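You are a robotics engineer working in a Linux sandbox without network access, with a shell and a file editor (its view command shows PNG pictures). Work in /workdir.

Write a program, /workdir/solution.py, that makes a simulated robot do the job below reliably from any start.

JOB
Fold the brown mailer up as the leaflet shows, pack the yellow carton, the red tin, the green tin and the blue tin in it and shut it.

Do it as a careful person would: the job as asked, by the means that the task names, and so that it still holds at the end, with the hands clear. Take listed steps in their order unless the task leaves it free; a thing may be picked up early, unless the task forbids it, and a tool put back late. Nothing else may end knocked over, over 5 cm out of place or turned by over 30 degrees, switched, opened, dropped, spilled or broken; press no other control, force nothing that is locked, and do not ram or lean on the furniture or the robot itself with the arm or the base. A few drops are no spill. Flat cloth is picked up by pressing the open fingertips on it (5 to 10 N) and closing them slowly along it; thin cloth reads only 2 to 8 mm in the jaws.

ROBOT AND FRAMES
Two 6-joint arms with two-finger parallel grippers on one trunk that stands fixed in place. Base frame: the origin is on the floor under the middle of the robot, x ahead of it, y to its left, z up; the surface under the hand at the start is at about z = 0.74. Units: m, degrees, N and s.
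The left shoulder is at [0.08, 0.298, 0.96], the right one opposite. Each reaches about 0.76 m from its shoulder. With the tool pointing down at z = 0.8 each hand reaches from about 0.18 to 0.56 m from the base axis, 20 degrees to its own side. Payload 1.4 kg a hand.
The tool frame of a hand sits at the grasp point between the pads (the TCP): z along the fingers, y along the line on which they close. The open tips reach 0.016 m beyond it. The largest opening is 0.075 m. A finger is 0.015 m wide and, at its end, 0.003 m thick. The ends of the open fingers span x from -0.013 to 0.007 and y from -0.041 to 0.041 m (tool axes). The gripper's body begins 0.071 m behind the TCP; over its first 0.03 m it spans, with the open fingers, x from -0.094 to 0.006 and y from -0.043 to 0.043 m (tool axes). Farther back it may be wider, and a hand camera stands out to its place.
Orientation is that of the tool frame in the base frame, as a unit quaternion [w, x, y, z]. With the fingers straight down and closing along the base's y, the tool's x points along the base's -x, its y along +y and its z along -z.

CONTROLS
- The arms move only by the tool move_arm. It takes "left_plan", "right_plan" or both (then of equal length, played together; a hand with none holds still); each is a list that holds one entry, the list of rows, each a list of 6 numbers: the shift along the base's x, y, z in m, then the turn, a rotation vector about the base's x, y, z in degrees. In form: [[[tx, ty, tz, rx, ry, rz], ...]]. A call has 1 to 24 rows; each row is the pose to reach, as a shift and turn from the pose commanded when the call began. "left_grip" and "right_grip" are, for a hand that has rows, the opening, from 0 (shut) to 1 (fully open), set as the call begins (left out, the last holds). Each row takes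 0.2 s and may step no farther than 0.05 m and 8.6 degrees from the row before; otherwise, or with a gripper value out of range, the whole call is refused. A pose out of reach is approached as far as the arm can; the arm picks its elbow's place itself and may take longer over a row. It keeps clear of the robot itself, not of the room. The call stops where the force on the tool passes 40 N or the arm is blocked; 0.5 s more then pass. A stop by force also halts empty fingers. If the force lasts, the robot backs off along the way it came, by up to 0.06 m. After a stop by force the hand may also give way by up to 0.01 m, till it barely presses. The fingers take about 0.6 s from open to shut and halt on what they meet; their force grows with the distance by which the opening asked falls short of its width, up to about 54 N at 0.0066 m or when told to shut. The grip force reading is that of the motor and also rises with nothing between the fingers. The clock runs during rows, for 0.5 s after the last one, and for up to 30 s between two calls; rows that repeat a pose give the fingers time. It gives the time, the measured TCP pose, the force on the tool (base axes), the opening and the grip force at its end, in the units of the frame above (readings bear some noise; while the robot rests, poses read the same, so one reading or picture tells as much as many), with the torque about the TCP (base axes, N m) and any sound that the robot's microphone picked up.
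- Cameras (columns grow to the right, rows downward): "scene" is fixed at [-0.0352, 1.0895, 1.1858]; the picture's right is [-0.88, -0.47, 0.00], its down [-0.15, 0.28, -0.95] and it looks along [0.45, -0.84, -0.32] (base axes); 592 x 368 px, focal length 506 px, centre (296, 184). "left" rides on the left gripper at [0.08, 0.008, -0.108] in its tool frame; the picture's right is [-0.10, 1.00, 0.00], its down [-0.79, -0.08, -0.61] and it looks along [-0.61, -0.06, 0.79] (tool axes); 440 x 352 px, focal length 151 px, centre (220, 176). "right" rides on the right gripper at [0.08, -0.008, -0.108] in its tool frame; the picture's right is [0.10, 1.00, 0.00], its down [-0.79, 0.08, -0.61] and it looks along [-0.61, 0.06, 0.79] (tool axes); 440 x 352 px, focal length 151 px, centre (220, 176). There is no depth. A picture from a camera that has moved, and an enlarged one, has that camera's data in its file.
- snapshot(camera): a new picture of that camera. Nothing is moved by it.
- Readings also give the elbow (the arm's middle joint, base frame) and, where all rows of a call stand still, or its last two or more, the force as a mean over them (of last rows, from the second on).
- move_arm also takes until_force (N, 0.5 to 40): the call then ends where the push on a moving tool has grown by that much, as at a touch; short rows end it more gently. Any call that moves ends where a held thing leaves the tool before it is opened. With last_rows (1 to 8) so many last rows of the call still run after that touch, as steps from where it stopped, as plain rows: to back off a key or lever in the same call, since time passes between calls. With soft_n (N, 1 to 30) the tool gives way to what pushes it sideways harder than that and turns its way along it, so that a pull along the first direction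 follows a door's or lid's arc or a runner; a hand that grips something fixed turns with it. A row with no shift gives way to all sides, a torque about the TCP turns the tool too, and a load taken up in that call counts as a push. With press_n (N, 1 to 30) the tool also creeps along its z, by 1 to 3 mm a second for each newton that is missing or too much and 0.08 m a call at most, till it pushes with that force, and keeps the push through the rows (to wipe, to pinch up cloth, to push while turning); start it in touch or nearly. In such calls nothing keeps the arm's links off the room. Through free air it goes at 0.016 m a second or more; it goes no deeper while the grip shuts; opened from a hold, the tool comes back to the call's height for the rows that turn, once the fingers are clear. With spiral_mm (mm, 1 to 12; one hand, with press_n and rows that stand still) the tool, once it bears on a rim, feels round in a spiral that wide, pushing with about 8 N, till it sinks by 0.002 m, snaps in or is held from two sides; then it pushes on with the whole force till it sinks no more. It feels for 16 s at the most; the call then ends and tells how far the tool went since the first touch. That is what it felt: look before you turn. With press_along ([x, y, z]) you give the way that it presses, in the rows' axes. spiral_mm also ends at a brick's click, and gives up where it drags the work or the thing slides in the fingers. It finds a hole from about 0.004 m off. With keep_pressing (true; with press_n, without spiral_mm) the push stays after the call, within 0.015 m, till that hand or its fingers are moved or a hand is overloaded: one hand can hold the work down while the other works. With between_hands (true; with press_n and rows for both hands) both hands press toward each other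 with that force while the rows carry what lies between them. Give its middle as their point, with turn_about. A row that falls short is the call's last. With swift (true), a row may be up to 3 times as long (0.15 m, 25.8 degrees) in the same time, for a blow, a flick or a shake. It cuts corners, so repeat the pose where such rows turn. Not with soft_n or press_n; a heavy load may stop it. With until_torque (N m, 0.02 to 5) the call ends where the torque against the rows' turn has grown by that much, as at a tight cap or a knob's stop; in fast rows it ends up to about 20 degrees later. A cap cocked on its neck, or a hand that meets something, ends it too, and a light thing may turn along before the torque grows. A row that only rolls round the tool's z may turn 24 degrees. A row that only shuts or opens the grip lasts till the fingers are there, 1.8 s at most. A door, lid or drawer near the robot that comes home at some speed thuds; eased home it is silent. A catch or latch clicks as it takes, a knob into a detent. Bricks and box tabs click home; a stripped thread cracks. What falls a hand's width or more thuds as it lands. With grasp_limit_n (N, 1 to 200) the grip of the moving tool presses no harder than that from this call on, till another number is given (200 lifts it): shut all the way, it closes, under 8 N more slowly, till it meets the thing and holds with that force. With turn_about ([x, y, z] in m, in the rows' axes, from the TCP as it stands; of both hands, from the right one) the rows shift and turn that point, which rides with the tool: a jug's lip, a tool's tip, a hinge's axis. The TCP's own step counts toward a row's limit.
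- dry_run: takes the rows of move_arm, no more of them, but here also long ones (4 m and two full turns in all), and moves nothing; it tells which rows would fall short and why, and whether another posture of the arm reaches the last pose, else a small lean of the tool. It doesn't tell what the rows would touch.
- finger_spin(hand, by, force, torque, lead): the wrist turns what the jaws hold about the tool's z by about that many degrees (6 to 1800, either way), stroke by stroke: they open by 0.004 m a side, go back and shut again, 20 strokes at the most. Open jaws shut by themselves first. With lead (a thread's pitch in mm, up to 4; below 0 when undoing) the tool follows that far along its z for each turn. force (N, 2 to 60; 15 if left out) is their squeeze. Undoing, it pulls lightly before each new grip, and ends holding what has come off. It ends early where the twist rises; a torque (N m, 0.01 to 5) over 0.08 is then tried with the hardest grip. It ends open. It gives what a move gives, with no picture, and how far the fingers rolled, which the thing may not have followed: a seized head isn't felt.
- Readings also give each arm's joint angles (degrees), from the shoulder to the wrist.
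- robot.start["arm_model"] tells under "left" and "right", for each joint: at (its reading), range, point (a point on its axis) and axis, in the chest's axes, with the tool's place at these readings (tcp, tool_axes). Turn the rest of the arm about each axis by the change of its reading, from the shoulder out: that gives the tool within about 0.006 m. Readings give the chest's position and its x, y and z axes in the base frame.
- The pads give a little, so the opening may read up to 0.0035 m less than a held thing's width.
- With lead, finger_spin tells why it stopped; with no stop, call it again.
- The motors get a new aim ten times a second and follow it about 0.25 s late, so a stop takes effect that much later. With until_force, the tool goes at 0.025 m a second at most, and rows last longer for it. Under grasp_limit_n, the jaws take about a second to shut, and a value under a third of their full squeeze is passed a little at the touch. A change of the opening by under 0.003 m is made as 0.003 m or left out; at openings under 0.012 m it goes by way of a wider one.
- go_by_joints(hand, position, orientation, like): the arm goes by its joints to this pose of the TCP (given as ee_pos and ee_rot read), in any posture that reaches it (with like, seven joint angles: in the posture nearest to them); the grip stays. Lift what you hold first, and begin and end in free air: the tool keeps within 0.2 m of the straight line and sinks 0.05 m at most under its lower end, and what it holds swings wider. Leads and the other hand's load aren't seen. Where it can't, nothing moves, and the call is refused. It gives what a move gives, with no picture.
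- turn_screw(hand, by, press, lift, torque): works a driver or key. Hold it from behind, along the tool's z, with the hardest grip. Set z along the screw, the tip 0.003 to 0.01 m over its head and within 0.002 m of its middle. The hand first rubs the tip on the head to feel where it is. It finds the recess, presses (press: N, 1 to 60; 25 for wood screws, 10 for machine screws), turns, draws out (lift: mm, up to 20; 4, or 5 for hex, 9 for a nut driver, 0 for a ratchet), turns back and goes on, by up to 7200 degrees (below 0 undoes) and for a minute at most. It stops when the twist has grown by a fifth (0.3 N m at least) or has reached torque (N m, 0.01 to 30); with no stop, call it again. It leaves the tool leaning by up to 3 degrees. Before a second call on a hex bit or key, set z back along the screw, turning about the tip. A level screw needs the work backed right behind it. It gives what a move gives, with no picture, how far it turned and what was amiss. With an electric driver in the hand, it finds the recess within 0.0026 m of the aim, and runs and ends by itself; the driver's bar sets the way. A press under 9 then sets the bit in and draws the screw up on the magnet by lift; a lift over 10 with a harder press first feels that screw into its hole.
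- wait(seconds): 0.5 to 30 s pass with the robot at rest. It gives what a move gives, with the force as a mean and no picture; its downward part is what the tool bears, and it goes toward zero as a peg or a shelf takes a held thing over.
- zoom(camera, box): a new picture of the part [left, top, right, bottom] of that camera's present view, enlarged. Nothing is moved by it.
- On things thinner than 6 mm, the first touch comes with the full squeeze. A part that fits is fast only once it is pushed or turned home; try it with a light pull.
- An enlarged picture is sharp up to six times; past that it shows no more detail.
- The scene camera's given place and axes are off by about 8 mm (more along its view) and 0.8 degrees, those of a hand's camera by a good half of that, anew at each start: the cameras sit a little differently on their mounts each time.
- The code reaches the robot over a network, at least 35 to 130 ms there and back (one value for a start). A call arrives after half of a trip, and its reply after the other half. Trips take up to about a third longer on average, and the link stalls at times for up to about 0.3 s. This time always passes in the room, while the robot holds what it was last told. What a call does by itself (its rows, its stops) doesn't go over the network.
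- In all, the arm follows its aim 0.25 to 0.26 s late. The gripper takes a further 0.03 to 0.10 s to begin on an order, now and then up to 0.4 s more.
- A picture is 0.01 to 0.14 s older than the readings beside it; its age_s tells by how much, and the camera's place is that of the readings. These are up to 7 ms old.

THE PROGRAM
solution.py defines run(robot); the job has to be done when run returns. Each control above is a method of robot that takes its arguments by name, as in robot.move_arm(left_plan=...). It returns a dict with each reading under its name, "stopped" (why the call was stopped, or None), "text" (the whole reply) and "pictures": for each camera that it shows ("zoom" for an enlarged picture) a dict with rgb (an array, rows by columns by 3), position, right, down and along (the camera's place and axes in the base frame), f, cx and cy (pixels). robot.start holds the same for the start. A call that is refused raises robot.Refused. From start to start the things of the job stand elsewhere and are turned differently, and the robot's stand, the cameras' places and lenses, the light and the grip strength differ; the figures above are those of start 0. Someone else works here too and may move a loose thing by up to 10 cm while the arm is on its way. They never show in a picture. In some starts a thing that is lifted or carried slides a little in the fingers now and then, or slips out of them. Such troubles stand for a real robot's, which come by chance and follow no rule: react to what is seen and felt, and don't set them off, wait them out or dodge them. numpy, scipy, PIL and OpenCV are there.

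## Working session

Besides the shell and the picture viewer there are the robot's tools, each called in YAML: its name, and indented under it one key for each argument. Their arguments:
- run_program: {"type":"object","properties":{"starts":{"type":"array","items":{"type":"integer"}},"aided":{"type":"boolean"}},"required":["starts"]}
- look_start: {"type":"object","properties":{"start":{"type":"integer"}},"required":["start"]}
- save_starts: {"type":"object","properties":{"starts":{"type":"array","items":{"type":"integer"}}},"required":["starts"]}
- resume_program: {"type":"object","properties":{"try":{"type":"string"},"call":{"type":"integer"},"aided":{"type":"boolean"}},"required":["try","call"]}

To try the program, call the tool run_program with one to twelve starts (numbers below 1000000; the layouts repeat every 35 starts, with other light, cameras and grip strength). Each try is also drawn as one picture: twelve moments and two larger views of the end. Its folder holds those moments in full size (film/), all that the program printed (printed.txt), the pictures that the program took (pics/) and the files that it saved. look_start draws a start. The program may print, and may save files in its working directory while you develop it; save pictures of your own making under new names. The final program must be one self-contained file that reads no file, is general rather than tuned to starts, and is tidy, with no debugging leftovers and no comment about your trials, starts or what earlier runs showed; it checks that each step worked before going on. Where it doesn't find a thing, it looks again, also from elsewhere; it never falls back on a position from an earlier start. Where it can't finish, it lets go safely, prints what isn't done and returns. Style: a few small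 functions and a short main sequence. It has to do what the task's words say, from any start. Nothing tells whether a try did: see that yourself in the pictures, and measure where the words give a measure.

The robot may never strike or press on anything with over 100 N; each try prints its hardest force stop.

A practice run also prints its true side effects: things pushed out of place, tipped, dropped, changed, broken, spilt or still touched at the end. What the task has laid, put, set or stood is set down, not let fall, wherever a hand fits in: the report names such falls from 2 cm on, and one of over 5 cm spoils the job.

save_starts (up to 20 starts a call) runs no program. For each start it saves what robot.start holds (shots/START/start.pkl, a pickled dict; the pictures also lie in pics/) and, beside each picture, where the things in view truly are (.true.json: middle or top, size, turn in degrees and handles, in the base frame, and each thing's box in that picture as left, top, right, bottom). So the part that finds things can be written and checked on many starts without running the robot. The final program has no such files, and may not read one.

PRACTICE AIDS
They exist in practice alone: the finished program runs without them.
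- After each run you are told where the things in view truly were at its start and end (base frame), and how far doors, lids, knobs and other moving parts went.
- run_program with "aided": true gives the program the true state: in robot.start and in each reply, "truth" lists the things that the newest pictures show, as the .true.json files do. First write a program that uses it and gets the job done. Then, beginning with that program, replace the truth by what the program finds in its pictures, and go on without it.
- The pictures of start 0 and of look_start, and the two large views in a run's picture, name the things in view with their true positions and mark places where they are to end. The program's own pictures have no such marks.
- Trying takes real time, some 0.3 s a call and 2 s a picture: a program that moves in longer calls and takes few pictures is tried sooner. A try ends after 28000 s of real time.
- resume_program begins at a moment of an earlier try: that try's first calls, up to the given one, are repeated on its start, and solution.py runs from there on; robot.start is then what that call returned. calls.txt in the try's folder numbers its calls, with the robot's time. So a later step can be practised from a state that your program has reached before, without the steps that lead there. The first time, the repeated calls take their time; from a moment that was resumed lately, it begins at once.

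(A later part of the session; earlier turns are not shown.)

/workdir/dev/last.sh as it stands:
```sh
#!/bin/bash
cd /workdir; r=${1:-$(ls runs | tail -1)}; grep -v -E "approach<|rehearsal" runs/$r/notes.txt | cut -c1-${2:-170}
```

```bash
cd /workdir && cat dev/harness.py | head -120; dev/last.sh 084_start3 200 | tail -50
```

```text
import pickle, time, traceback, os, sys
np.set_printoptions(precision=1, suppress=True, linewidth=200)
LOG = []
T0 = time.time()
say, NOTES, BRIEF = print, open('notes.txt', 'w'), []
def print(*a, flush=True):
    line = ' '.join(map(str, a)); NOTES.write(line + '\n'); NOTES.flush()
    if '!!!' in line or line.startswith(('Stopped', 'Traceback', '   STOP', 'The ')): BRIEF.append(line.strip()[:(1500 if 'Trace' in line else 90)])
TRUE_NAMES = {'front wall': 'front', 'back wall': 'back', 'lid': 'lid'}
for _s in SIDE:
    TRUE_NAMES.update({_s + ' front ear': _s + ' front ear', _s + ' back ear': _s + ' back ear', _s + ' lid wing': _s + ' wing',
                       _s + ' outer wall': _s + ' outer', _s + ' wall top': _s + ' top', _s + ' inner wall': _s + ' inner'})
def short(n): return ''.join(w[0] for w in n.split()).upper() if ' ' in n else n
def true_angles(truth):
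    return {TRUE_NAMES.get(t['name'][13:], 'tuck'): t['now'] for t in truth or [] if 'now' in t}
def xyyaw(T): return np.array([T[0, 3] * 1000, T[1, 3] * 1000, angle(T[1, 0], T[0, 0])])
def fmt(a, least=1.5): return ' '.join(f'{short(k)}={v:.0f}' for k, v in a.items() if abs(v) > least)
def true_place(truth):
    m = [t for t in truth or [] if t['name'] == 'brown mailer']
    return (np.array([m[0]['centre'][0] * 1000, m[0]['centre'][1] * 1000, (m[0]['yaw'] + 270) % 360 - 180, m[0]['centre'][2] * 1000, m[0]['tilt']])) if m else None
def callers(n=3, skip=2):
    f = sys._getframe(skip); names = []
    while f and len(names) < n:
        if f.f_code.co_name not in ('follow', 'follow_both', 'play', 'call') and not f.f_code.co_name.startswith(('<', '_')): names.append(f.f_code.co_name)
        f = f.f_back
    return '<'.join(names)
class Spy:
    def __init__(self, robot):
        self._r, self.start, self.Refused, self.n, self.cell, self.truth, self.waited = robot, robot.start, robot.Refused, 0, None, None, 0
    def __getattr__(self, name):
        def call(**kw):
            t = time.time(); r = getattr(self._r, name)(**kw); self.n += 1; self.waited += time.time() - t
            if r.get('pictures'): self.truth = r.get('truth')
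            c = self.cell
            for line in r['text'].split('\n'):
                if any(w in line for w in ('click', 'thud', 'crack', 'sound', 'heard')): print('   SOUND', self.n, line, callers())
                if 'out of reach' in line and not r['stopped']: print('   REACH', self.n, line[:170], callers())
            if r['stopped']: print('   STOP', self.n, r['stopped'][:130], callers())
            e = dict(n=self.n, name=name, kw=kw, r={k: v for k, v in r.items() if k not in ('pictures', 'text')})
            if c is not None and r.get('pictures') and c.mailer is not None:
                e['pic'] = [{k: v for k, v in p.items() if k != 'rgb'} for p in r['pictures'].values()][0]
                e['cams'] = {h: a.camera for h, a in c.arms.items()} | {'scene': c.scene.camera}
                e['mailer'] = (c.mailer.place, dict(c.mailer.angles)); e['q'] = {h: a.q for h, a in c.arms.items()}
            LOG.append(e)
            return r
        return call
def state_of(cell):
    scene = {k: v for k, v in cell.scene.__dict__.items() if k not in ('rgb', 'warmth', 'tone')}; scene['card'] = scene['card'].astype(np.int8)
    return dict(arms={h: dict(a.__dict__) for h, a in cell.arms.items()}, n=cell.robot.n, mailer=(cell.mailer.place, cell.mailer.angles),
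                scene=scene, items={k: dict(v.__dict__) for k, v in cell.items.items()},
                rest={k: v for k, v in cell.__dict__.items() if k not in ('robot', 'arms', 'scene', 'mailer', 'items')})
def mark(cell, name):
    pickle.dump(state_of(cell), open(f'state_{cell.robot.n}.pkl', 'wb')); print(f'== {cell.robot.n} {name}  (real {time.time() - T0:.0f}, waited {cell.robot.waited:.0f})', flush=True)
def restore(spy, path):
    s = pickle.load(open(path, 'rb')); cell = Cell.__new__(Cell); cell.locked, cell.clicks = set(), 0; cell.__dict__.update(s['rest']); cell.robot = spy; spy.n = s['n']
    def make(cls, d):
        o = cls.__new__(cls); o.__dict__.update(d); return o
    cell.arms = {h: make(Arm, d) for h, d in s['arms'].items()}; cell.scene = make(View, s['scene']); cell.mailer = Mailer(*s['mailer'])
    cell.items = {k: make(Item, d) for k, d in s['items'].items()}; spy.cell = cell
    return cell
def recent_truth(k=3):
    t = {}
    for e in LOG[-k:]:
        if 'pic' in e: t.update({x['name']: x for x in e['r'].get('truth') or []})
    return list(t.values())
def peek(cell, tag, p=None, width=0.42):
    s = cell.scene; p = cell.mailer.place[:3, 3] + [0, 0, 0.05] if p is None else p
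    u, v = s.project(p); w = s.f * width / apply(inv(s.camera), p)[2] / 2; h = w * 368 / 592
    u = np.clip(u, w, 592 - w); v = np.clip(v, h, 368 - h)
    cell.robot.zoom(camera='scene', box=[int(u - w), int(v - h), int(u + w), int(v + h)]); t = cell.robot.truth
    print(f'   [{cell.robot.n}] {tag}: {true_place(t)} {fmt(true_angles(t))}')
def wrap(owner, name):
    def deco(f):
        old = getattr(owner, name) if owner else globals()[name]
        def _new(*a, **k): return f(old, *a, **k)
        setattr(owner, name, _new) if owner else globals().__setitem__(name, _new)
    return deco
@wrap(Cell, 'play')
def _(old, self, postures, grip=None, **o):
    try:
        return old(self, postures, grip, **o)
    finally:
        with open('trace.txt', 'a') as t:
            for a in postures:
                tip = apply(inv(self.mailer.place), a.tip) * 1000
                t.write(f'{self.robot.n} {a.name[0]} n{len(postures[a])} tip{tip} miss{offset(a.aim, a.tool)[:3] * 1000} F{a.force} gap {a.gap * 1000:.1f} lead{a.lead} {callers()}\n')
@wrap(Cell, '__init__')
def _(old, self, robot):
    old(self, robot); robot.cell = self
SHARE = [0]
@wrap(None, 'table_share')
def _(old, views, m):
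    SHARE[0] = old(views, m)
    if SHARE[0] > 0.06: print(f'   poor fit {SHARE[0]:.3f}', xyyaw(m.place), fmt(m.angles))
    return SHARE[0]
@wrap(Cell, 'look')
def _(old, self, changes=()):
    was = {k: i.place for k, i in self.items.items()}
    v = old(self, changes)
    for k, i in self.items.items():
        if i.place is not was[k]: print('   item seen elsewhere', k, xyyaw(was[k]), xyyaw(i.place))
    pass; M = self.mailer; t = recent_truth(); ta = true_angles(t); tp = true_place(t)
    ang = ' '.join(f'{short(k)}={a:.0f}' + (f'({ta[k]:.0f})' if k in ta else '') for k, a in M.angles.items()
                   if (k in (changes or {}) or k in ta and abs(a - ta[k]) > 3.5 or not ta and changes and k in self.loose))
    print(f'   [{self.robot.n}] {callers(2)} {xyyaw(M.place)} err {None if tp is None else xyyaw(M.place) - tp[:3]} n{getattr(M, "agree", 0)} s{SHARE[0]:.3f} {ang}')
    return v
@wrap(Fold, 'do')
def _(old, self, cell, s, h):
    mark(cell, f'{self.what} {s.arm.name} {s.score:.0f}' + (f'/{h.score:.0f}' if h else ''))
    ok = old(self, cell, s, h)
    if not ok or isinstance(self, Latch) and cell.clicks < 2: print('   !!! NOT DONE', self.what, cell.robot.n)
    return ok
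@wrap(None, 'withdraw')
def _(old, cell, arm):
    print('   !!! withdraw', arm.name, repr(sys.exc_info()[1])); return old(cell, arm)
@wrap(None, 'bring')
def _(old, cell, goal):
    mark(cell, f'bring {xyyaw(goal)}'); return old(cell, goal)
   SOUND 958 heard: click, click press_down<roll_side<do
   [961] after roll_side: [380. -70.   0. 742.   0.] front=89 RT=81 LFE=90 LI=88 RFE=90 LT=92 RI=98 RO=90 LO=90 RW=3
   [968] inspect<do [388.2 -74.3  -0.9] err [ 8.2 -4.3 -0.9] n893 s0.002 LW=-2(0) RFE=90 RBE=90 RW=1(3) RO=93 RT=78(81) RI=90
== 968 move yellow carton [ 382.6 -639.3   45.3] -> [ 379.3 -132.1   -0.9]  (real 1085, waited 935)
   plan right 12 8 [-0.4 -0.4 -0.8] [ 0.5 -0.2 -0.8]
   [974] located yellow carton [ 377.2 -644.    44.5] err [-1.8 -9. ] z 0.751 tilt 0
   [995] located yellow carton [ 373.2 -130.8   -1.4] err [ 7.2 -2.8] z 0.754 tilt 0
== 995 move red tin [306.6 311.5   2.1] -> [408.7 -49.6  -0.9]  (real 1108, waited 957)
   plan left 12 12 [ 0.3  0.6 -0.7] [ 0.7 -0.  -0.7]
   [1001] located red tin [305.4 307.6  -5. ] err [ 8.4 -3.4] z 0.750 tilt 0
   [1020] located red tin [412.9 -49.5   5.5] err [ 9.9 -3.5] z 0.753 tilt 0
== 1020 move green tin [399.1 311.4   6. ] -> [362.2 -18.8  -0.9]  (real 1136, waited 984)
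   plan left 12 8 [ 0.2  0.  -1. ] [ 0.2  0.2 -0.9]
   [1029] located green tin [476.  349.4   3.6] err [11.  -3.6] z 0.750 tilt 0
   plan left 12 8 [ 0.2  0.  -1. ] [ 0.2  0.2 -0.9]
   [1033] located green tin [476.1 352.6   1. ] err [11.1 -0.4] z 0.750 tilt 0
   [1051] located green tin [364.1 -19.3   8.3] err [ 7.1 -2.3] z 0.753 tilt 0
== 1051 move blue tin [ 379.6 -519.9   -2.8] -> [361.2 -77.8  -0.9]  (real 1166, waited 1010)
   plan right 12 5 [ 0.2 -0.  -1. ] [ 0.2 -0.  -1. ]
   [1057] located blue tin [ 379.8 -519.5   -0.6] err [ 3.8 -2.5] z 0.750 tilt 0
   [1075] located blue tin [359.4 -80.    4.8] err [ 8.4 -4. ] z 0.753 tilt 0
   all packed []
   [1083] inspect<pack [388.4 -75.8  -1. ] err [ 8.4 -5.8 -1. ] n853 s0.003 RT=90(81) RI=90(98)
== 1083 bring [388.4 -75.8  -1. ]  (real 1197, waited 1037)
== 1083 fold the left wing left 8/5  (real 1198, waited 1037)
   [1098] take<do [389.4 -75.3  -0.8] err [ 8.4 -5.3 -0.8] n488 s0.004 RT=90(81) RI=90(98)
   [1124] inspect<do [389.8 -76.2  -0.8] err [ 8.8 -6.2 -0.8] n945 s0.004 LW=93(92) RW=2(3) RT=90(81)
== 1124 fold the right wing right 12/5  (real 1263, waited 1100)
   [1140] take<do [389.7 -77.1  -1. ] err [ 8.7 -6.1 -0. ] n452 s0.006 RI=90(99)
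   [1167] inspect<do [390.1 -76.9  -0.9] err [ 8.1 -6.9 -0.9] n903 s0.004 LW=91(92) RW=93(89) RT=90(81)
== 1167 fold the tuck left 10/2  (real 1330, waited 1166)
   [1183] take<do [391.5 -77.6  -0.8] err [ 8.5 -7.6 -0.8] n399 s0.001 RW=95(89) RT=90(81) RI=90(99)
   [1206] inspect<do [392.9 -78.3  -1.2] err [ 8.9 -7.3 -0.2] n1071 s0.004 lid=2(-1) tuck=62(60) LW=91(92) RW=92(89) RT=90(81)
== 1206 bring [360. -30. -40.]  (real 1396, waited 1230)
   [1222] take<pull [392.6 -76.9  -1.1] err [ 8.6 -5.9 -0.1] n317 s0.001 
   [1230] inspect<bring [364.1 -32.3 -39.3] err [ 8.1 -5.3 -0.3] n780 s0.002 RT=90(81)
== 1230 shut the lid right 8  (real 1418, waited 1251)
   [1241] peek shut_lid: [356. -27. -39. 741.   0.] tuck=61 RW=89 LW=92 back=91 RT=81 LT=91 RBE=90 RI=99 RO=90
   [1243] peek shut_lid: [356. -27. -39. 741.   0.] tuck=68 lid=17 RW=89 LW=92 RT=81 back=91 LT=91 front=89 RI=99 RBE=90
   [1245] peek shut_lid: [354. -26. -39. 741.   0.] tuck=84 lid=22 RW=89 LW=92 RT=81 back=91 LT=91 front=89 RI=99 RO=90
   [1247] peek shut_lid: [354. -26. -39. 741.   0.] tuck=102 lid=24 RW=89 LW=92 RT=81 back=91 LT=91 front=89 RI=99 RO=90
   [1249] peek shut_lid: [359. -29. -39. 741.   0.] tuck=108 lid=39 RW=89 LW=92 front=89 RT=81 LT=91 back=91 RI=99 RFE=90
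   [1251] peek shut_lid: [359. -29. -39. 741.   0.] tuck=108 lid=59 front=90 RW=89 LW=92 RT=81 LT=91 RFE=90 RI=99 back=91
   [1253] peek shut_lid: [360. -30. -39. 741.   0.] tuck=106 lid=70 front=90 RW=89 RT=81 LW=92 RFE=90 RI=99 LT=91 LFE=90
   [1255] peek shut_lid: [360. -31. -39. 741.   0.] tuck=102 lid=72 front=89 RW=89 RT=81 LW=92 RFE=90 RI=99 LT=91 LFE=90
   [1257] peek shut_lid: [359. -31. -39. 741.   0.] tuck=100 lid=77 front=89 RW=89 RT=81 LW=92 RFE=90 RI=99 LT=91 RO=90
   [1259] peek shut_lid: [359. -30. -39. 741.   0.] tuck=96 lid=82 front=89 RW=89 RT=81 RFE=90 LW=92 RI=99 LT=91 RO=90
   [1261] peek shut_lid: [359. -30. -39. 741.   0.] tuck=91 lid=89 front=89 RT=81 RW=89 RFE=90 RI=99 LW=92 LT=91 RO=90
   [1269] inspect<do [365.6 -37.4 -39.8] err [ 6.6 -7.4 -0.8] n895 s0.004 lid=92(91) tuck=85 LW=91(92) RW=88 RT=90(81)
== end 1269 real 1459 waited 1292 cpu 134
```

```bash
cd /workdir && dev/last.sh 084_start3 200 | grep -n -B2 -A16 "roll over the right"; sed -n '/^9[2-6][0-9] /p' runs/084_start3/trace.txt | cut -c1-170; cat src/50_cell.py
```

```text
107-   [890] peek raise_side: [376. -71.  -2. 741.   0.] RT=82 RI=36 RFE=89 RO=84 front=88 LI=88 LO=90 LFE=90 RBE=92 back=88
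108-   [899] inspect<do [384.2 -75.3  -2.1] err [ 8.2 -4.3 -0.1] n733 s0.003 LW=-2(0) RW=-4(-2) RO=48(48) RT=44(48) RI=25(21)
109:== 899 roll over the right side right -1/5  (real 1017, waited 869)
110-   [917] take<do [385.1 -76.5  -2.3] err [ 8.1 -4.5 -0.3] n452 s0.001 LW=-4(0)
111-   [921] peek roll_side: [377. -71.  -2. 742.   0.] RT=63 RI=26 front=89 RO=67 RFE=89 LFE=90 RBE=91 LI=88 LT=92 LO=90
112-   [923] peek roll_side: [377. -71.  -2. 742.   0.] RT=66 RI=28 front=89 RO=74 RFE=89 RBE=91 LFE=90 LI=88 LT=92 LO=90
113-   [925] peek roll_side: [377. -71.  -2. 741.   0.] RT=66 RI=28 RO=84 front=89 RFE=89 RBE=91 LFE=90 LI=88 LT=92 LO=90
114-   [927] peek roll_side: [378. -71.  -1. 742.   0.] RT=78 RI=32 RO=82 RFE=89 front=89 RBE=91 LFE=90 LI=88 LT=92 LO=90
115-   [929] peek roll_side: [379. -68.   0. 741.   0.] RI=63 RT=64 RO=84 RFE=89 front=89 RBE=91 LFE=90 LI=88 LT=92 LO=90
116-   STOP 930 stopped in row 2 (right hand): the held thing left the tool; the commanded pose is now the measured one shove<roll_side<do
117-   [933] peek roll_side: [380. -68.   0. 742.   0.] RI=64 RO=87 RFE=89 RT=77 front=89 RBE=89 LFE=90 LI=88 LT=92 LO=90
118-   [935] peek roll_side: [380. -68.   0. 742.   0.] RFE=89 RI=66 RO=88 RT=83 front=89 RBE=89 LFE=90 LI=88 LT=92 LO=90
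119-   [937] peek roll_side: [380. -68.   0. 741.   0.] RFE=90 RI=70 RO=89 RT=93 front=89 RBE=90 LFE=90 LI=88 LT=92 LO=90
120-   [939] peek squeeze_side gap 23.4: [380. -68.   0. 741.   0.] RFE=90 RI=76 RO=89 RT=88 front=89 RBE=90 LFE=90 LI=88 LT=92 LO=90
121-   [941] peek squeeze_side gap 14.9: [380. -68.   0. 742.   0.] RFE=90 RO=90 RI=103 front=89 RT=72 RBE=90 LFE=90 LI=88 LT=92 LO=90
122-   [943] peek squeeze_side gap 8.9: [380. -68.   0. 741.   0.] RFE=90 RO=90 RI=108 front=89 RT=73 RBE=90 LFE=90 LI=88 LT=92 LO=90
123-   [945] peek squeeze_side gap 8.6: [380. -68.   0. 741.   0.] RFE=90 RO=90 RI=108 front=89 RT=72 RBE=90 LFE=90 LI=88 LT=92 LO=90
124-   [947] peek squeeze_side gap 9.2: [380. -70.   0. 742.   0.] RFE=90 RO=90 RI=103 front=89 RT=77 RBE=90 LFE=90 LI=88 LT=92 LO=90
125-   [949] peek squeeze_side gap 9.2: [380. -70.   0. 741.   0.] RFE=90 RO=90 RI=101 front=88 RT=80 RBE=90 LFE=90 LI=88 LT=92 LO=90
920 r n8 tip[  -8.2 -108.9   66.2] miss[-0.4  1.3  0.6] F[ 1.3 -0.7  2.1] gap 70.3 lead[0. 0. 0. 0. 0. 0.] shove<roll_side<do
922 r n3 tip[ -8.8 -91.7  63.6] miss[-0.5 -1.3 -0.9] F[-1.7 -2.3 -1.4] gap 58.7 lead[-0.  -0.1  0.1 -0.1  0.6  0.4] shove<roll_side<do
924 r n2 tip[ -8.6 -80.3  58.9] miss[ 0.2 -1.3 -0.4] F[ 1.2 -3.  -2. ] gap 58.4 lead[ 0.1 -0.2  0.1 -0.4  0.3  0.5] shove<roll_side<do
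926 r n2 tip[ -8.  -80.8  48.4] miss[ 1.5 -1.5  2. ] F[-0.3 -3.3  4.1] gap 55.8 lead[ 0.2  0.  -0.2  0.1  0.   0.4] shove<roll_side<do
928 r n2 tip[ -6.9 -80.6  38.4] miss[3.3 0.8 1.4] F[-3.1 -5.2  5.6] gap 47.9 lead[ 0.3  0.1  0.1 -0.3 -0.1 -0. ] shove<roll_side<do
931 l n2 tip[-65.4  36.3  32.7] miss[-0.2  1.4 -2.1] F[-1.9  5.1 10.6] gap 2.3 lead[ 0.1 -0.2  0.4 -0.6 -0.   0.1] shove<roll_side<do
931 r n2 tip[ -6.8 -82.2  27.3] miss[0.  0.3 0.1] F[-0.3  0.5  1.4] gap 43.6 lead[0. 0. 0. 0. 0. 0.] shove<roll_side<do
932 r n1 tip[ -7.2 -82.   27.5] miss[3.7 1.4 0.3] F[ 4.1  0.8 -1.2] gap 43.6 lead[0. 0. 0. 0. 0. 0.] shove<roll_side<do
934 r n2 tip[-11.3 -83.2  21.2] miss[0.4 3.1 2.5] F[-2.4 -0.1  1.5] gap 37.6 lead[ 0.  -0.2  0.2  0.8  0.1 -0.4] shove<roll_side<do
936 r n2 tip[-12.4 -90.2  12.5] miss[0.1 0.  0.5] F[-3.1 -1.1  2.5] gap 29.4 lead[-0.2  0.3 -0.1  1.   0.4  0.2] shove<roll_side<do
938 r n4 tip[-12.9 -88.3  11.4] miss[-0.1  3.3  3. ] F[-3.7 -2.9 14.5] gap 23.4 lead[ 0.1  0.3 -0.2  0.7  0.7  0.3] squeeze_side<roll_side<do
940 r n6 tip[-12.  -93.8  11.4] miss[0.9 1.2 1.4] F[2.3 3.7 7.2] gap 14.9 lead[ 0.1  0.3 -0.2  0.7  0.7  0.3] squeeze_side<roll_side<do
942 r n7 tip[-12.1 -96.7   9.8] miss[0.4 2.2 1.5] F[-2.3 -1.8  9.8] gap 8.9 lead[ 0.1  0.3 -0.2  0.7  0.7  0.3] squeeze_side<roll_side<do
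944 r n6 tip[-11.7 -97.5   9.8] miss[0.9 2.2 1.3] F[1.6 4.7 8.1] gap 8.6 lead[ 0.1  0.3 -0.2  0.7  0.7  0.3] squeeze_side<roll_side<do
946 r n5 tip[-14.1 -98.3   7.5] miss[-1.4  1.5 -0.9] F[1.4 2.1 1.7] gap 9.2 lead[ 0.1  0.3 -0.2  0.7  0.7  0.3] squeeze_side<roll_side<do
948 r n5 tip[-15.  -98.7   3.5] miss[-2.3  1.  -1. ] F[-1.2  2.3  8.9] gap 9.2 lead[ 0.1  0.3 -0.2  0.7  0.7  0.3] squeeze_side<roll_side<do
950 r n4 tip[-14.8 -98.7   3.5] miss[ 0.1 -0.   0. ] F[-3.1 -0.2 -0.2] gap 30.4 lead[0. 0. 0. 0. 0. 0.] let_go<roll_side<do
951 r n7 tip[-15.4 -99.7  82.3] miss[-0.4 -1.  -1.1] F[-0.1  0.5 -2.9] gap 30.4 lead[0. 0. 0. 0. 0. 0.] let_go<roll_side<do
953 r n5 tip[-14.2 -99.8  83.8] miss[-1.7 -1.7 -1.1] F[ 0.2 -0.4 -1.5] gap 0.0 lead[0. 0. 0. 0. 0. 0.] roll_side<do<do
954 r n2 tip[-11.5 -97.5  85.7] miss[1.  0.5 0.8] F[-1.3 -1.3 -1.7] gap 0.0 lead[ 0.  -0.1 -0.1 -0.3 -0.   0.8] settle<roll_side<do
955 r n2 tip[-12.7 -97.9  85.2] miss[-0.2  0.2  0.3] F[ 3.1  0.3 -1.4] gap 0.0 lead[ 0.  -0.2  0.2 -0.4 -0.   0.9] settle<roll_side<do
956 r n6 tip[-14.5 -98.9  68.8] miss[-2.  -0.8 -0.2] F[-0.2 -0.2  2.4] gap 0.0 lead[ 0.  -0.2  0.2 -0.4 -0.   0.9] press_down<roll_side<do
957 r n2 tip[ -14.7 -100.3   68.1] miss[-2.2 -2.1 -1.9] F[3.4 2.4 1.5] gap 0.0 lead[ 0.  -0.2  0.2 -0.4 -0.   0.9] press_down<roll_side<do
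958 r n2 tip[-15.7 -99.3  66.8] miss[-3.1 -1.1 -1.2] F[-0.1 -0.4 12.9] gap 0.0 lead[ 0.  -0.2  0.2 -0.4 -0.   0.9] press_down<roll_side<do
959 r n2 tip[ -16.  -100.1   66. ] miss[-3.5 -1.8 -2. ] F[-1.2 -1.1 20. ] gap 0.0 lead[ 0.  -0.2  0.2 -0.4 -0.   0.9] press_down<roll_side<do
960 r n4 tip[ -19.  -100.6  104.1] miss[-2.8 -0.3 -1.9] F[-2.3 -1.9 -2.4] gap 0.0 lead[0. 0. 0. 0. 0. 0.] let_go<roll_side<do
962 l n4 tip[-64.8  35.2  32.1] miss[-0.2 -0.  -0.7] F[-2.6  2.8 -0.8] gap 30.4 lead[0. 0. 0. 0. 0. 0.] let_go<leave<do
963 l n6 tip[-64.5  37.8 104.9] miss[ 0.3  2.5 -2.9] F[ 1.7 -2.9 -2.4] gap 30.4 lead[0. 0. 0. 0. 0. 0.] let_go<leave<do
964 l n8 tip[-33.  125.4 237.2] miss[-0.2  0.7 -1. ] F[-1.  -0.5 -1.3] gap 30.4 lead[0. 0. 0. 0. 0. 0.] travel<look_at<inspect
965 r n12 tip[  22.6 -239.5  213.1] miss[ 0.5 -2.9 -2.1] F[-3.1  1.7 -1.4] gap 0.0 lead[0. 0. 0. 0. 0. 0.] travel<look_at<inspect
969 l n9 tip[-123.8  379.   220.5] miss[ 0.1 -2.4 -3.5] F[1.4 0.  1. ] gap 30.4 lead[0. 0. 0. 0. 0. 0.] travel<park<take_item


# ---------------------------------------------------------------- both arms in the room

class Cell:
    """The robot and what it knows of the table."""

    def __init__(self, robot):
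        self.robot = robot
        self.arms = {name: Arm(name, robot.start) for name in SIDE}
        self.scene = View(robot.start['pictures']['scene'], doubt=(8, 0.8))
        self.mailer, self.leaflet, self.table, self.items = None, None, (0, 1), {}
        self.loose, self.locked, self.clicks, self.variety = set(), set(), 0, 0
        self.random = np.random.default_rng(0)

    def other(self, arm):
        return self.arms[OTHER[arm.name]]

    def borne(self, points, margin=0.01):
        return (points[..., 0] > self.table[0] + margin) & (points[..., 0] < self.table[1] - margin)

    def room_at(self, points):
        """Distance from the points to the robot's plate and post, the wall and the leaflet."""
        x, y, z = np.moveaxis(apply(inv(self.leaflet), points), -1, 0)
        face = (z * LEAFLET_LEAN - x * LEAFLET_HEIGHT) / np.hypot(LEAFLET_LEAN, LEAFLET_HEIGHT)
        return np.min([box_distance(points, (-0.08, -0.44, 0.8), (0.16, 0.44, 0.86)) - 0.02,
                       box_distance(points, (-0.08, -0.03, 0.8), (-0.01, 0.03, 2)) - 0.02, self.table[1] - points[..., 0],
                       np.max([face, -y, y - LEAFLET_WIDTH, z - LEAFLET_HEIGHT], 0) - 0.005], 0)

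    def fixed_gaps(self, balls):
        """Least gap of each posture to the room and the goods."""
        centres, radii = balls
        gaps = self.room_at(centres)
        for item in self.items.values():
            gaps = np.minimum(gaps, item.distance(centres))
        return (gaps - radii).min(-1)

    def gaps(self, arm, q, gap=None):
        """Least gap of each posture to anything, the table, the mailer and the other arm included."""
        centres, radii = balls = arm.balls(q, gap)
        other = self.other(arm)
        gaps = np.minimum(centres[..., 2] - TABLE, self.mailer.clearance(centres)) - radii
        return np.min([gaps.min(-1), self.fixed_gaps(balls), ball_gaps(coarse(balls), coarse(other.balls(other.q))) - 0.01], 0)

    def play(self, postures, grip=None, **options):
        """Send each arm's postures as rows. Tells whether all of them ran."""
        arms = list(postures)
        rows = np.stack([arm.commands(postures[arm]) for arm in arms], 1)
        steps = in_steps([[arm.command for arm in arms], *rows], 0.048, 8.3)
        if grip is not None:
            options |= {arm.name + '_grip': min(grip / FULL_GAP, 1) for arm in arms}
        for part in np.split(steps, range(24, len(steps), 24)):
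            plans = {arm.name + '_plan': [[offset(arm.command, row).tolist() for row in part[:, i]]] for i, arm in enumerate(arms)}
            reply = self.robot.move_arm(**plans, **options)
            self.clicks += str(reply.get('heard')).count('click')
            for arm in self.arms.values():
                arm.read(reply)
            short = [arm for arm in self.arms.values() if reply['stopped'] or f'{arm.name} hand out of reach' in reply['text']]
            for arm, last in zip(arms, part[-1]):
                arm.command, arm.goal = last, postures[arm][-1]
            for arm in short:
                arm.command = arm.reading
                if arm in arms or not arm.push.any():
                    arm.slacken()
            for arm in short:
                if arm.push.any():
                    self.play({arm: np.array([arm.goal] * 2)})
            if any(word in (reply['stopped'] or '') for word in ('limit', 'blocked')):
                raise Failed('a hand bumped into something')
            if short:
                return False
        return True

    def follow_both(self, ways, pace=0.008, rest=0, **options):
        """Move tools through true poses on straight lines, by pace a row."""
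        rows = in_steps([[arm.aim for arm in ways], *zip(*ways.values())], pace, min(pace * 800, 7))
        rows = np.concatenate([rows] + [rows[-1:]] * rest)
        return self.play({arm: arm.joints_for(rows[:, i]) for i, arm in enumerate(ways)}, **options)

    def follow(self, arm, tools, **options):
        return self.follow_both({arm: tools}, **options)

    def make_up(self, arm, ways=1, most=1.0):
        """Lead the soft joints by what they stay behind their aim, in these ways. Returns how far that is (m)."""
        miss = offset(arm.tool, arm.aim) * ways
        arm.lead = arm.lead + arm.joints_for(shifted(arm.tool, miss)) - arm.q
        arm.lead = arm.lead / max(np.abs(arm.lead / MOST_LEAD).max() / most, 1)
        return np.linalg.norm(miss[:3])

    def settle(self, arm, within=0.001):
        for _ in range(3):
            if distance(arm.aim, arm.tool)[0] < within:
                break
            self.make_up(arm, most=0.6)
            self.follow(arm, [arm.aim], rest=1)

    def shove(self, arm, tools, most=1.0, lag=0.03, **options):
        """Follow poses against a springy load, which may hold the tool back by the lag at most."""
        for tool in tools:
            if not self.follow(arm, [tool], **options):
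                self.follow(arm, [tool], **options)
            if self.make_up(arm, most=most) > lag:
                raise Failed('the card does not give way')

    def route(self, arm, goal, gap=None, room=0.02):
        """Postures that lead to the goal posture clear of everything, or None."""
        start = arm.q
        near = np.minimum(self.gaps(arm, np.array([start, goal]), gap) - 0.002, room)

        def line(a, b):
            return np.linspace(a, b, int(np.abs(b - a).max() / 1.5) + 2)

        def free(a, b):
            q = line(a, b)
            need = np.min([near[i] + 0.001 * np.abs(q - end).max(1) for i, end in enumerate((start, goal))], 0)
            return all((self.gaps(arm, q[i::3], gap) >= np.minimum(need[i::3], room)).all() for i in range(min(3, len(q))))

        above = [arm.joints_for(moved(arm.tool_at(q), rise * Z)) for rise in (0.035, 0.07) for q in (start, goal)]
        corners = search_route(start, goal, free, above, self.random)
        return corners and np.vstack([line(a, b)[1:] for a, b in zip(corners, corners[1:])])

    def travel(self, arm, tool, grip=None):
        """Bring the tool to a true pose through free air."""
        goal = arm.joints_for(tool)
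        for _ in range(3):
            joints = self.route(arm, goal, None if grip is None else max(grip, arm.gap))
            if joints is None:
                break
            arm.slacken()
            arrived = self.play({arm: np.vstack([joints[2::3], goal, goal])}, grip)
            if not within(arm.command, arm.reading, 0.008, 2.2):
                arm.command = arm.reading
            elif arrived:
                return
        raise Failed(f'the {arm.name} hand finds no free way')

    def park(self, arm):
        """Bring a hand out of the other one's way."""
        tool = pose([0.27, 0.35 * arm.side - 0.04, 0.98], rot(Z, -55 * arm.side) @ DOWN)
        if not within(arm.tool, tool, 0.02, 5):
            self.travel(arm, tool)

    def look_at(self, arm, points, eye):
        """Bring a hand's camera about to this place, with as many of these points in view as may be."""
        turns = self.random.uniform([-130, -45, -45], [130, 30, 45], (8000, 3))
        R, eyes = Rotation.from_euler('zyx', turns, degrees=True).as_matrix() @ DOWN, self.random.normal(eye, 0.035, (8000, 3))
        tools = pose(eyes - R @ arm.eye[:3, 3], R)
        joints, (right, down, ahead, _) = arm.joints_for(tools), np.moveaxis(inv(tools @ arm.eye) @ np.insert(points, 3, 1, 1).T, 1, 0)
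        seen = (np.abs(right) < 1.3 * ahead) & (down > -1.05 * ahead) & (down < -0.12 * ahead)
        cost = 30 * np.linalg.norm(eyes - eye, axis=1) + 0.01 * np.linalg.norm(joints - arm.q, axis=1) - 10 * seen.mean(1)
        best = np.argsort(cost)[joint_room(joints)[np.argsort(cost)] > 8][:400]
        best = best[self.gaps(arm, joints[best]) > 0.03][:40]
        if len(best):
            hidden = [(self.mailer.hits(eyes[i], points) < 0.95).any(1).mean() for i in best]
            self.travel(arm, tools[best[np.argmin(cost[best] + 10 * np.array(hidden))]])

    def scene_view(self):
        """An enlarged picture of the mailer from the scene camera."""
        box = self.scene.box_round(self.mailer.point('back', 0, 0, 0) + 0.05 * Z, 0.7)
        return View(self.robot.zoom(camera='scene', box=box)['pictures']['zoom'], self.scene.camera, (0.3, 0.03))

    def look(self, spans=()):
        """Learn the mailer's place and loose creases anew, some of them within these spans. Tells whether it is all as it seems."""
        views = [self.view(arm) for arm in self.arms.values()] + [self.scene_view()]
        seen = fit_mailer(views, match_silhouette(views, self.mailer, dict(spans)), {name: 5 if name in spans else 3 for name in self.loose})
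        if table_share(views, seen) > 0.06:
            return False
        self.mailer = seen
        for name, (arm, view) in itertools.product(self.items, zip(self.arms.values(), views)):
            item, miss = find_item(view, name)
            if miss < 0.007 and distance(item.place, self.items[name].place)[0] > 0.025:
                self.spot(arm, view, name)
        return True

    def spot(self, arm, view, name):
        """Learn an item's place from a hand's view, enlarged round it. Tells whether it is there."""
        item, miss = find_item(view, name)
        if miss < 0.025:
            item, miss = find_item(self.view(arm, view.box_round(item.place[:3, 3] + 0.01 * Z, 0.18)), name)
        if miss < 0.0035:
            self.items[name] = item
        return miss < 0.0035

    def inspect(self, spans=()):
        """Look the mailer over from both sides; where it is not as expected, from other places too."""
        self.loose |= set(spans)
        for height in (0.3, 0.36, 0.26):
            for arm in sorted(self.arms.values(), key=lambda arm: -arm.tip[2]):
                self.look_at(arm, self.mailer.rim()[::25], self.mailer.place[:3, 3] + [0.04 * arm.side - 0.05, 0.28 * arm.side, height])
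            if self.look(spans):
                return
            spans = {name: (-30, 120) for name in HINGES if name in self.loose}
        raise Failed('the mailer is not as it should be')

    def view(self, arm, box=None, doubt=(2, 0.3)):
        if box is None:
            return View(self.robot.snapshot(camera=arm.name)['pictures'][arm.name], arm.camera, doubt)
        return View(self.robot.zoom(camera=arm.name, box=[int(b) for b in box])['pictures']['zoom'], arm.camera, doubt)


def search_route(start, goal, free, hints, random):
    """Corners of a free way between two postures: two trees grow, to the hints and then at random, till they meet."""
    if free(start, goal):
        return [start, goal]
    trees = [[[start]], [[goal]]]
    for turn in range(600):
        grown, facing = trees[turn % 2], trees[1 - turn % 2]
        aim = start + random.random() * (goal - start) + random.normal(0, 1, 6) * [25, 25, 25, 25, 20, 30]
        aim = np.clip(aim - [0, 15, 0, 0, 0, 0], JOINT_RANGE[:, 0] + [5, 5, 8, 5, 20, 5], JOINT_RANGE[:, 1] - 5)
        branch = min(grown, key=lambda way: np.linalg.norm(way[-1] - aim))
        step = branch[-1] + (aim - branch[-1]) * min(1, random.choice([8, 25, 50]) / np.linalg.norm(aim - branch[-1]))
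        if turn < len(hints) and joint_room(hints[turn]) > 3:
            branch, step = grown[-1], hints[turn]
        if not free(branch[-1], step):
            continue
        grown.append(branch + [step])
        meeting = min(facing, key=lambda way: np.linalg.norm(way[-1] - step))
        if free(step, meeting[-1]):
            corners = (grown[-1] + meeting[::-1])[::1 - 2 * (turn % 2)]
            short = [0]
            while short[-1] < len(corners) - 1:
                short.append(next(j for j in range(len(corners) - 1, short[-1], -1)
                                  if j == short[-1] + 1 or free(corners[short[-1]], corners[j])))
            return [corners[i] for i in short]
    return None
```

```bash
cd /workdir && cat src/20_mailer.py | head -70; for s in 2 3 5 7 8 12; do echo == $s; grep "press_down<roll_side" runs/084_start$s/trace.txt | cut -c1-90 | awk 'NR%4==0 || NR%4==2'; dev/last.sh 084_start$s 200 | grep -E "after roll_side|SOUND"; done
```

```text
# ---------------------------------------------------------------- the mailer as a tree of hinged panels

CARD = 0.0028


class Panel:
    """A convex piece of the flat blank (mm; x runs from front to lid, y to the left), hinged along its first edge."""

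    def __init__(self, parent, outline, creases=(0,), mirror=(1, 1)):
        self.parent, self.creases = parent, creases
        self.outline = np.c_[np.array(outline) * mirror / 1000, np.full(len(outline), CARD / 2)]
        self.edges = np.roll(self.outline, -1, 0) - self.outline
        normals = unit(np.cross(self.edges, Z))
        self.normals = normals * np.sign(dot(normals, self.outline - self.outline.mean(0)))[:, None]
        self.hinge = self.outline[:2].mean(0)
        self.out = -self.normals[0]
        self.axis = np.cross(self.out, Z)

    def beyond(self, points):
        """How far points of the flat blank lie outside the outline (negative within)."""
        return (points @ self.normals.T - dot(self.normals, self.outline)).max(-1)


def blank():
    wall = [(64, -100), (64, 100), (128.6, 100), (128.6, -100)]
    ear = [(127.3, 100), (66.8, 100), (67.5, 157), (70, 160.3), (111.5, 160.3), (125.5, 134)]
    tuck = [(253.3, -88), (253.3, 88), (296, 88), (308.5, 82.5), (313.8, 70), (313.8, -70), (308.5, -82.5), (296, -88)]
    wing = [(248.7, 91.6), (130.5, 91.6), (140, 114.6), (160, 133.6), (185, 148.4), (229, 148.4)]
    panels = {
        'base': Panel(None, [(-64, -103.2), (-64, 103.2), (64, 103.2), (64, -103.2)], (0, 1, 2, 3)),
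        'front': Panel('base', wall, (0, 1, 3), (-1, 1)),
        'back': Panel('base', wall, (0, 1, 2, 3)),
        'lid': Panel('back', [(128.6, -91.6), (128.6, 91.6), (253.3, 91.6), (253.3, -91.6)], (0, 1, 2, 3)),
        'tuck': Panel('lid', tuck)}
    for name, s in SIDE.items():
        panels.update({
            name + ' front ear': Panel('front', ear, mirror=(-1, s)),
            name + ' back ear': Panel('back', ear, mirror=(1, s)),
            name + ' wing': Panel('lid', wing, mirror=(1, s)),
            name + ' outer': Panel('base', [(-65.3, 103.2), (65.3, 103.2), (65.3, 168.3), (-65.3, 168.3)], (0, 2), (1, s)),
            name + ' top': Panel(name + ' outer', [(-62, 168.3), (62, 168.3), (62, 175.2), (-62, 175.2)], (0, 2), (1, s)),
            name + ' inner': Panel(name + ' top', [(-61.7, 175.2), (61.7, 175.2), (58.8, 238.5), (-58.8, 238.5)],
                                   mirror=(1, s))})
    return panels


PANELS = blank()
HINGES = list(PANELS)[1:]


def lineage(name):
    return [name] + lineage(PANELS[name].parent) if name != 'base' else []


class Mailer:
    """Where the mailer stands and how far each crease is folded (degrees)."""

    def __init__(self, place, angles=None):
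        self.place = place
        self.angles = dict.fromkeys(HINGES, 0.0) | (angles or {})
        self.frames = {'base': place}
        for name in HINGES:
            panel = PANELS[name]
            self.frames[name] = self.frames[panel.parent] @ turn_about(panel.hinge, panel.axis, self.angles[name])

    def folded(self, angles):
        return Mailer(self.place, self.angles | angles)

== 2
828 l n2 tip[-26.  100.4  68.5] miss[-0.9  2.4 -1.4] F[-3.6  3.2  3.1] gap 0.0 lead[-0.1 -
830 l n2 tip[-27.8 101.4  64.8] miss[-2.7  3.3 -3.7] F[ 0.8 -1.4 18.8] gap 0.0 lead[-0.1 -
998 r n2 tip[-26.3 -98.6  69.6] miss[-1.2 -0.7 -0.3] F[-0.2  1.5  7.5] gap 0.0 lead[-0.4 -
1000 r n2 tip[-27.1 -98.2  67.2] miss[-2.  -0.3 -2.4] F[-0.5 -0.3 19.4] gap 0.0 lead[-0.4 
   SOUND 818 heard: click, click squeeze_side<roll_side<do
   [822] after roll_side: [396. -79.  -1. 741.   0.] LT=81 LFE=90 LI=98 LO=90 RFE=91 front=86 RBE=89 back=87 LBE=90
   [832] after roll_side: [396. -79.  -1. 741.   0.] LT=93 RFE=91 front=86 RBE=89 back=88 LFE=90 LO=90 LI=86
   SOUND 990 heard: click, click squeeze_side<roll_side<do
   [994] after roll_side: [395. -83.   0. 742.   0.] RT=81 front=90 RFE=90 LFE=90 RI=98 RO=90 LI=86 LT=93 LO=90 RBE=90
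   [1002] after roll_side: [395. -83.   0. 742.   0.] front=90 RT=91 LFE=90 LI=86 RFE=90 LT=93 LO=90 RI=88 RO=90 RW=-2
== 3
776 l n2 tip[-26.9  99.5  67.9] miss[-1.8  1.5 -2. ] F[ 3.2 -2.7  6.1] gap 0.0 lead[ 0.2  
778 l n2 tip[-26.5 100.1  65. ] miss[-1.3  2.  -2.9] F[ 1.5 -0.4 20.5] gap 0.0 lead[ 0.2  
957 r n2 tip[ -14.7 -100.3   68.1] miss[-2.2 -2.1 -1.9] F[3.4 2.4 1.5] gap 0.0 lead[ 0.  -
959 r n2 tip[ -16.  -100.1   66. ] miss[-3.5 -1.8 -2. ] F[-1.2 -1.1 20. ] gap 0.0 lead[ 0.
   SOUND 765 heard: click, click squeeze_side<roll_side<do
   [771] after roll_side: [381. -69.  -1. 741.   0.] LT=84 LFE=90 LI=96 RFE=88 LO=90 RBE=88 front=86 back=88 LBE=90
   [780] after roll_side: [381. -69.  -1. 741.   0.] LT=92 RFE=88 RBE=88 front=86 back=88 LFE=90 LI=88 LO=90
   [952] after roll_side: [380. -70.   0. 742.   0.] RT=79 front=88 RFE=90 RI=100 LFE=90 RO=90 LI=88 RBE=90 LT=92 LO=90
   SOUND 958 heard: click, click press_down<roll_side<do
   [961] after roll_side: [380. -70.   0. 742.   0.] front=89 RT=81 LFE=90 LI=88 RFE=90 LT=92 RI=98 RO=90 LO=90 RW=3
== 5
836 l n2 tip[-26.7  99.3  68. ] miss[-1.6  1.2 -1.9] F[-1.9  4.2  7.8] gap 0.0 lead[-0.   
838 l n2 tip[-29.2 101.3  63.8] miss[-4.2  3.1 -4.2] F[ 1.2 -0.8 22.2] gap 0.0 lead[-0.   
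1021 r n2 tip[-26.9 -99.   69.4] miss[-1.8 -1.1 -0.5] F[1.6 0.2 5. ] gap 0.0 lead[ 0.4 -0.
1023 r n2 tip[-27.5 -99.5  67. ] miss[-2.4 -1.7 -2.3] F[ 1.  -0.1 20.7] gap 0.0 lead[ 0.4 
   SOUND 828 heard: click, click squeeze_side<roll_side<do
   [832] after roll_side: [392. -74.   0. 741.   0.] LT=80 LFE=90 RFE=90 LI=100 LO=90 front=85 RBE=91 back=88 LBE=90
   [840] after roll_side: [392. -74.   0. 741.   0.] LT=89 RFE=90 front=85 RBE=91 LFE=90 back=88 LI=90 LO=90
   SOUND 1009 heard: click, click squeeze_side<roll_side<do
   [1015] after roll_side: [388. -78.   1. 742.   0.] RT=81 front=90 RFE=90 LFE=90 RI=98 RO=90 LI=91 LT=89 LO=90 RBE=90
   [1025] after roll_side: [388. -78.   1. 742.   0.] front=90 RT=90 LFE=90 LI=91 RFE=90 LT=89 LO=90 RI=90 RO=90 RW=-2
== 7
1092 l n2 tip[-26.4  98.7  68.9] miss[-1.3  0.5 -1. ] F[-4.3  4.5  4.7] gap 0.0 lead[-0.  
1094 l n2 tip[-27.6 100.   65.2] miss[-2.5  1.7 -3.6] F[-1.4  1.8 20.7] gap 0.0 lead[-0.  
1269 r n2 tip[-27.4 -98.6  69.1] miss[-2.3 -0.7 -0.8] F[-1.1 -0.2  7.2] gap 0.0 lead[0.  0
1271 r n2 tip[-28.3 -97.7  66.7] miss[-3.2  0.1 -2.4] F[-2.1 -2.1 20.2] gap 0.0 lead[0.  0
   [1087] after roll_side: [389. -70.   2. 741.   0.] LT=76 LFE=90 LI=104 LO=90 RFE=91 front=85 RBE=88 back=85 LBE=90
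   SOUND 1092 heard: click, click press_down<roll_side<do
   [1096] after roll_side: [389. -70.   2. 741.   0.] LT=91 RFE=91 front=86 RBE=88 back=88 LFE=90 LI=88 LO=90 LW=-3
   SOUND 1260 heard: click, click squeeze_side<roll_side<do
   [1264] after roll_side: [387. -70.   2. 741.   0.] RT=82 front=90 RFE=90 LFE=90 RI=97 RO=90 LI=88 LT=91 LO=90 RBE=90
   [1273] after roll_side: [387. -70.   1. 741.   0.] front=90 RT=93 LFE=90 LI=88 LT=91 RFE=90 LO=90 RI=87 RO=90 RW=-2
== 8
797 l n2 tip[-27.4  99.7  68.9] miss[-2.3  1.6 -1. ] F[-0.5  1.6  6.4] gap 0.0 lead[ 0.3  
799 l n2 tip[-27.9  99.9  65.4] miss[-2.9  1.8 -3.5] F[ 1.8 -1.8 19.3] gap 0.0 lead[ 0.3  
977 r n2 tip[-26.7 -98.8  69.5] miss[-1.7 -0.9 -0.5] F[-0.3  0.5  5.5] gap 0.0 lead[-0.1 -
979 r n2 tip[-28.8 -98.5  66.8] miss[-3.7 -0.6 -2.6] F[ 2.6  0.7 17.4] gap 0.0 lead[-0.1 -
   SOUND 789 heard: click, click squeeze_side<roll_side<do
   [793] after roll_side: [ 403. -104.    2.  741.    0.] LT=81 LFE=90 LI=98 LO=90 RFE=92 front=85 RBE=88 back=87 LBE=90
   [801] after roll_side: [ 403. -104.    2.  741.    0.] LT=90 RFE=92 front=85 RBE=88 back=88 LFE=90 LI=89 LO=90 LBE=90
   SOUND 967 heard: click, click squeeze_side<roll_side<do
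   [971] after roll_side: [ 400. -105.    2.  742.    0.] front=90 RT=82 RFE=90 LFE=90 RI=97 RO=90 LI=90 LT=90 LO=90 RBE=90
   [981] after roll_side: [ 400. -105.    2.  742.    0.] front=90 RT=92 LFE=90 LI=90 RFE=90 LT=90 LO=90 RI=87 RO=90
== 12
882 l n2 tip[-27.6  99.9  68.7] miss[-2.5  2.  -1.2] F[ 3.4 -2.7  5.7] gap 0.0 lead[ 0.1 -
884 l n2 tip[-28.5 101.3  65.4] miss[-3.3  3.4 -3.2] F[ 1.1 -0.6 21.4] gap 0.0 lead[ 0.1 -
1055 r n2 tip[-27.5 -99.1  68.5] miss[-2.4 -0.9 -1.4] F[-0.6  0.1  4.9] gap 0.0 lead[-0.  
1057 r n2 tip[-29.2 -99.5  66.6] miss[-4.2 -1.3 -1.9] F[ 1.5  0.3 20.3] gap 0.0 lead[-0.  
   SOUND 872 heard: click, click squeeze_side<roll_side<do
   [878] after roll_side: [400. -68.  -2. 741.   0.] LT=81 LFE=90 LI=98 LO=90 RFE=85 front=90 RBE=89 back=88 LBE=90
   [886] after roll_side: [400. -68.  -2. 741.   0.] LT=90 RFE=85 front=90 RBE=89 back=88 LFE=90 LI=89 LO=90
   SOUND 1043 heard: click, click squeeze_side<roll_side<do
   [1049] after roll_side: [399. -69.  -2. 742.   0.] RT=84 front=90 RFE=90 LFE=90 RI=95 RO=90 LI=89 LT=90 LO=90 RBE=90
   [1059] after roll_side: [399. -69.  -2. 742.   0.] front=90 RT=90 LFE=90 LI=89 RFE=90 LT=90 LO=90 RI=89 RO=90
```

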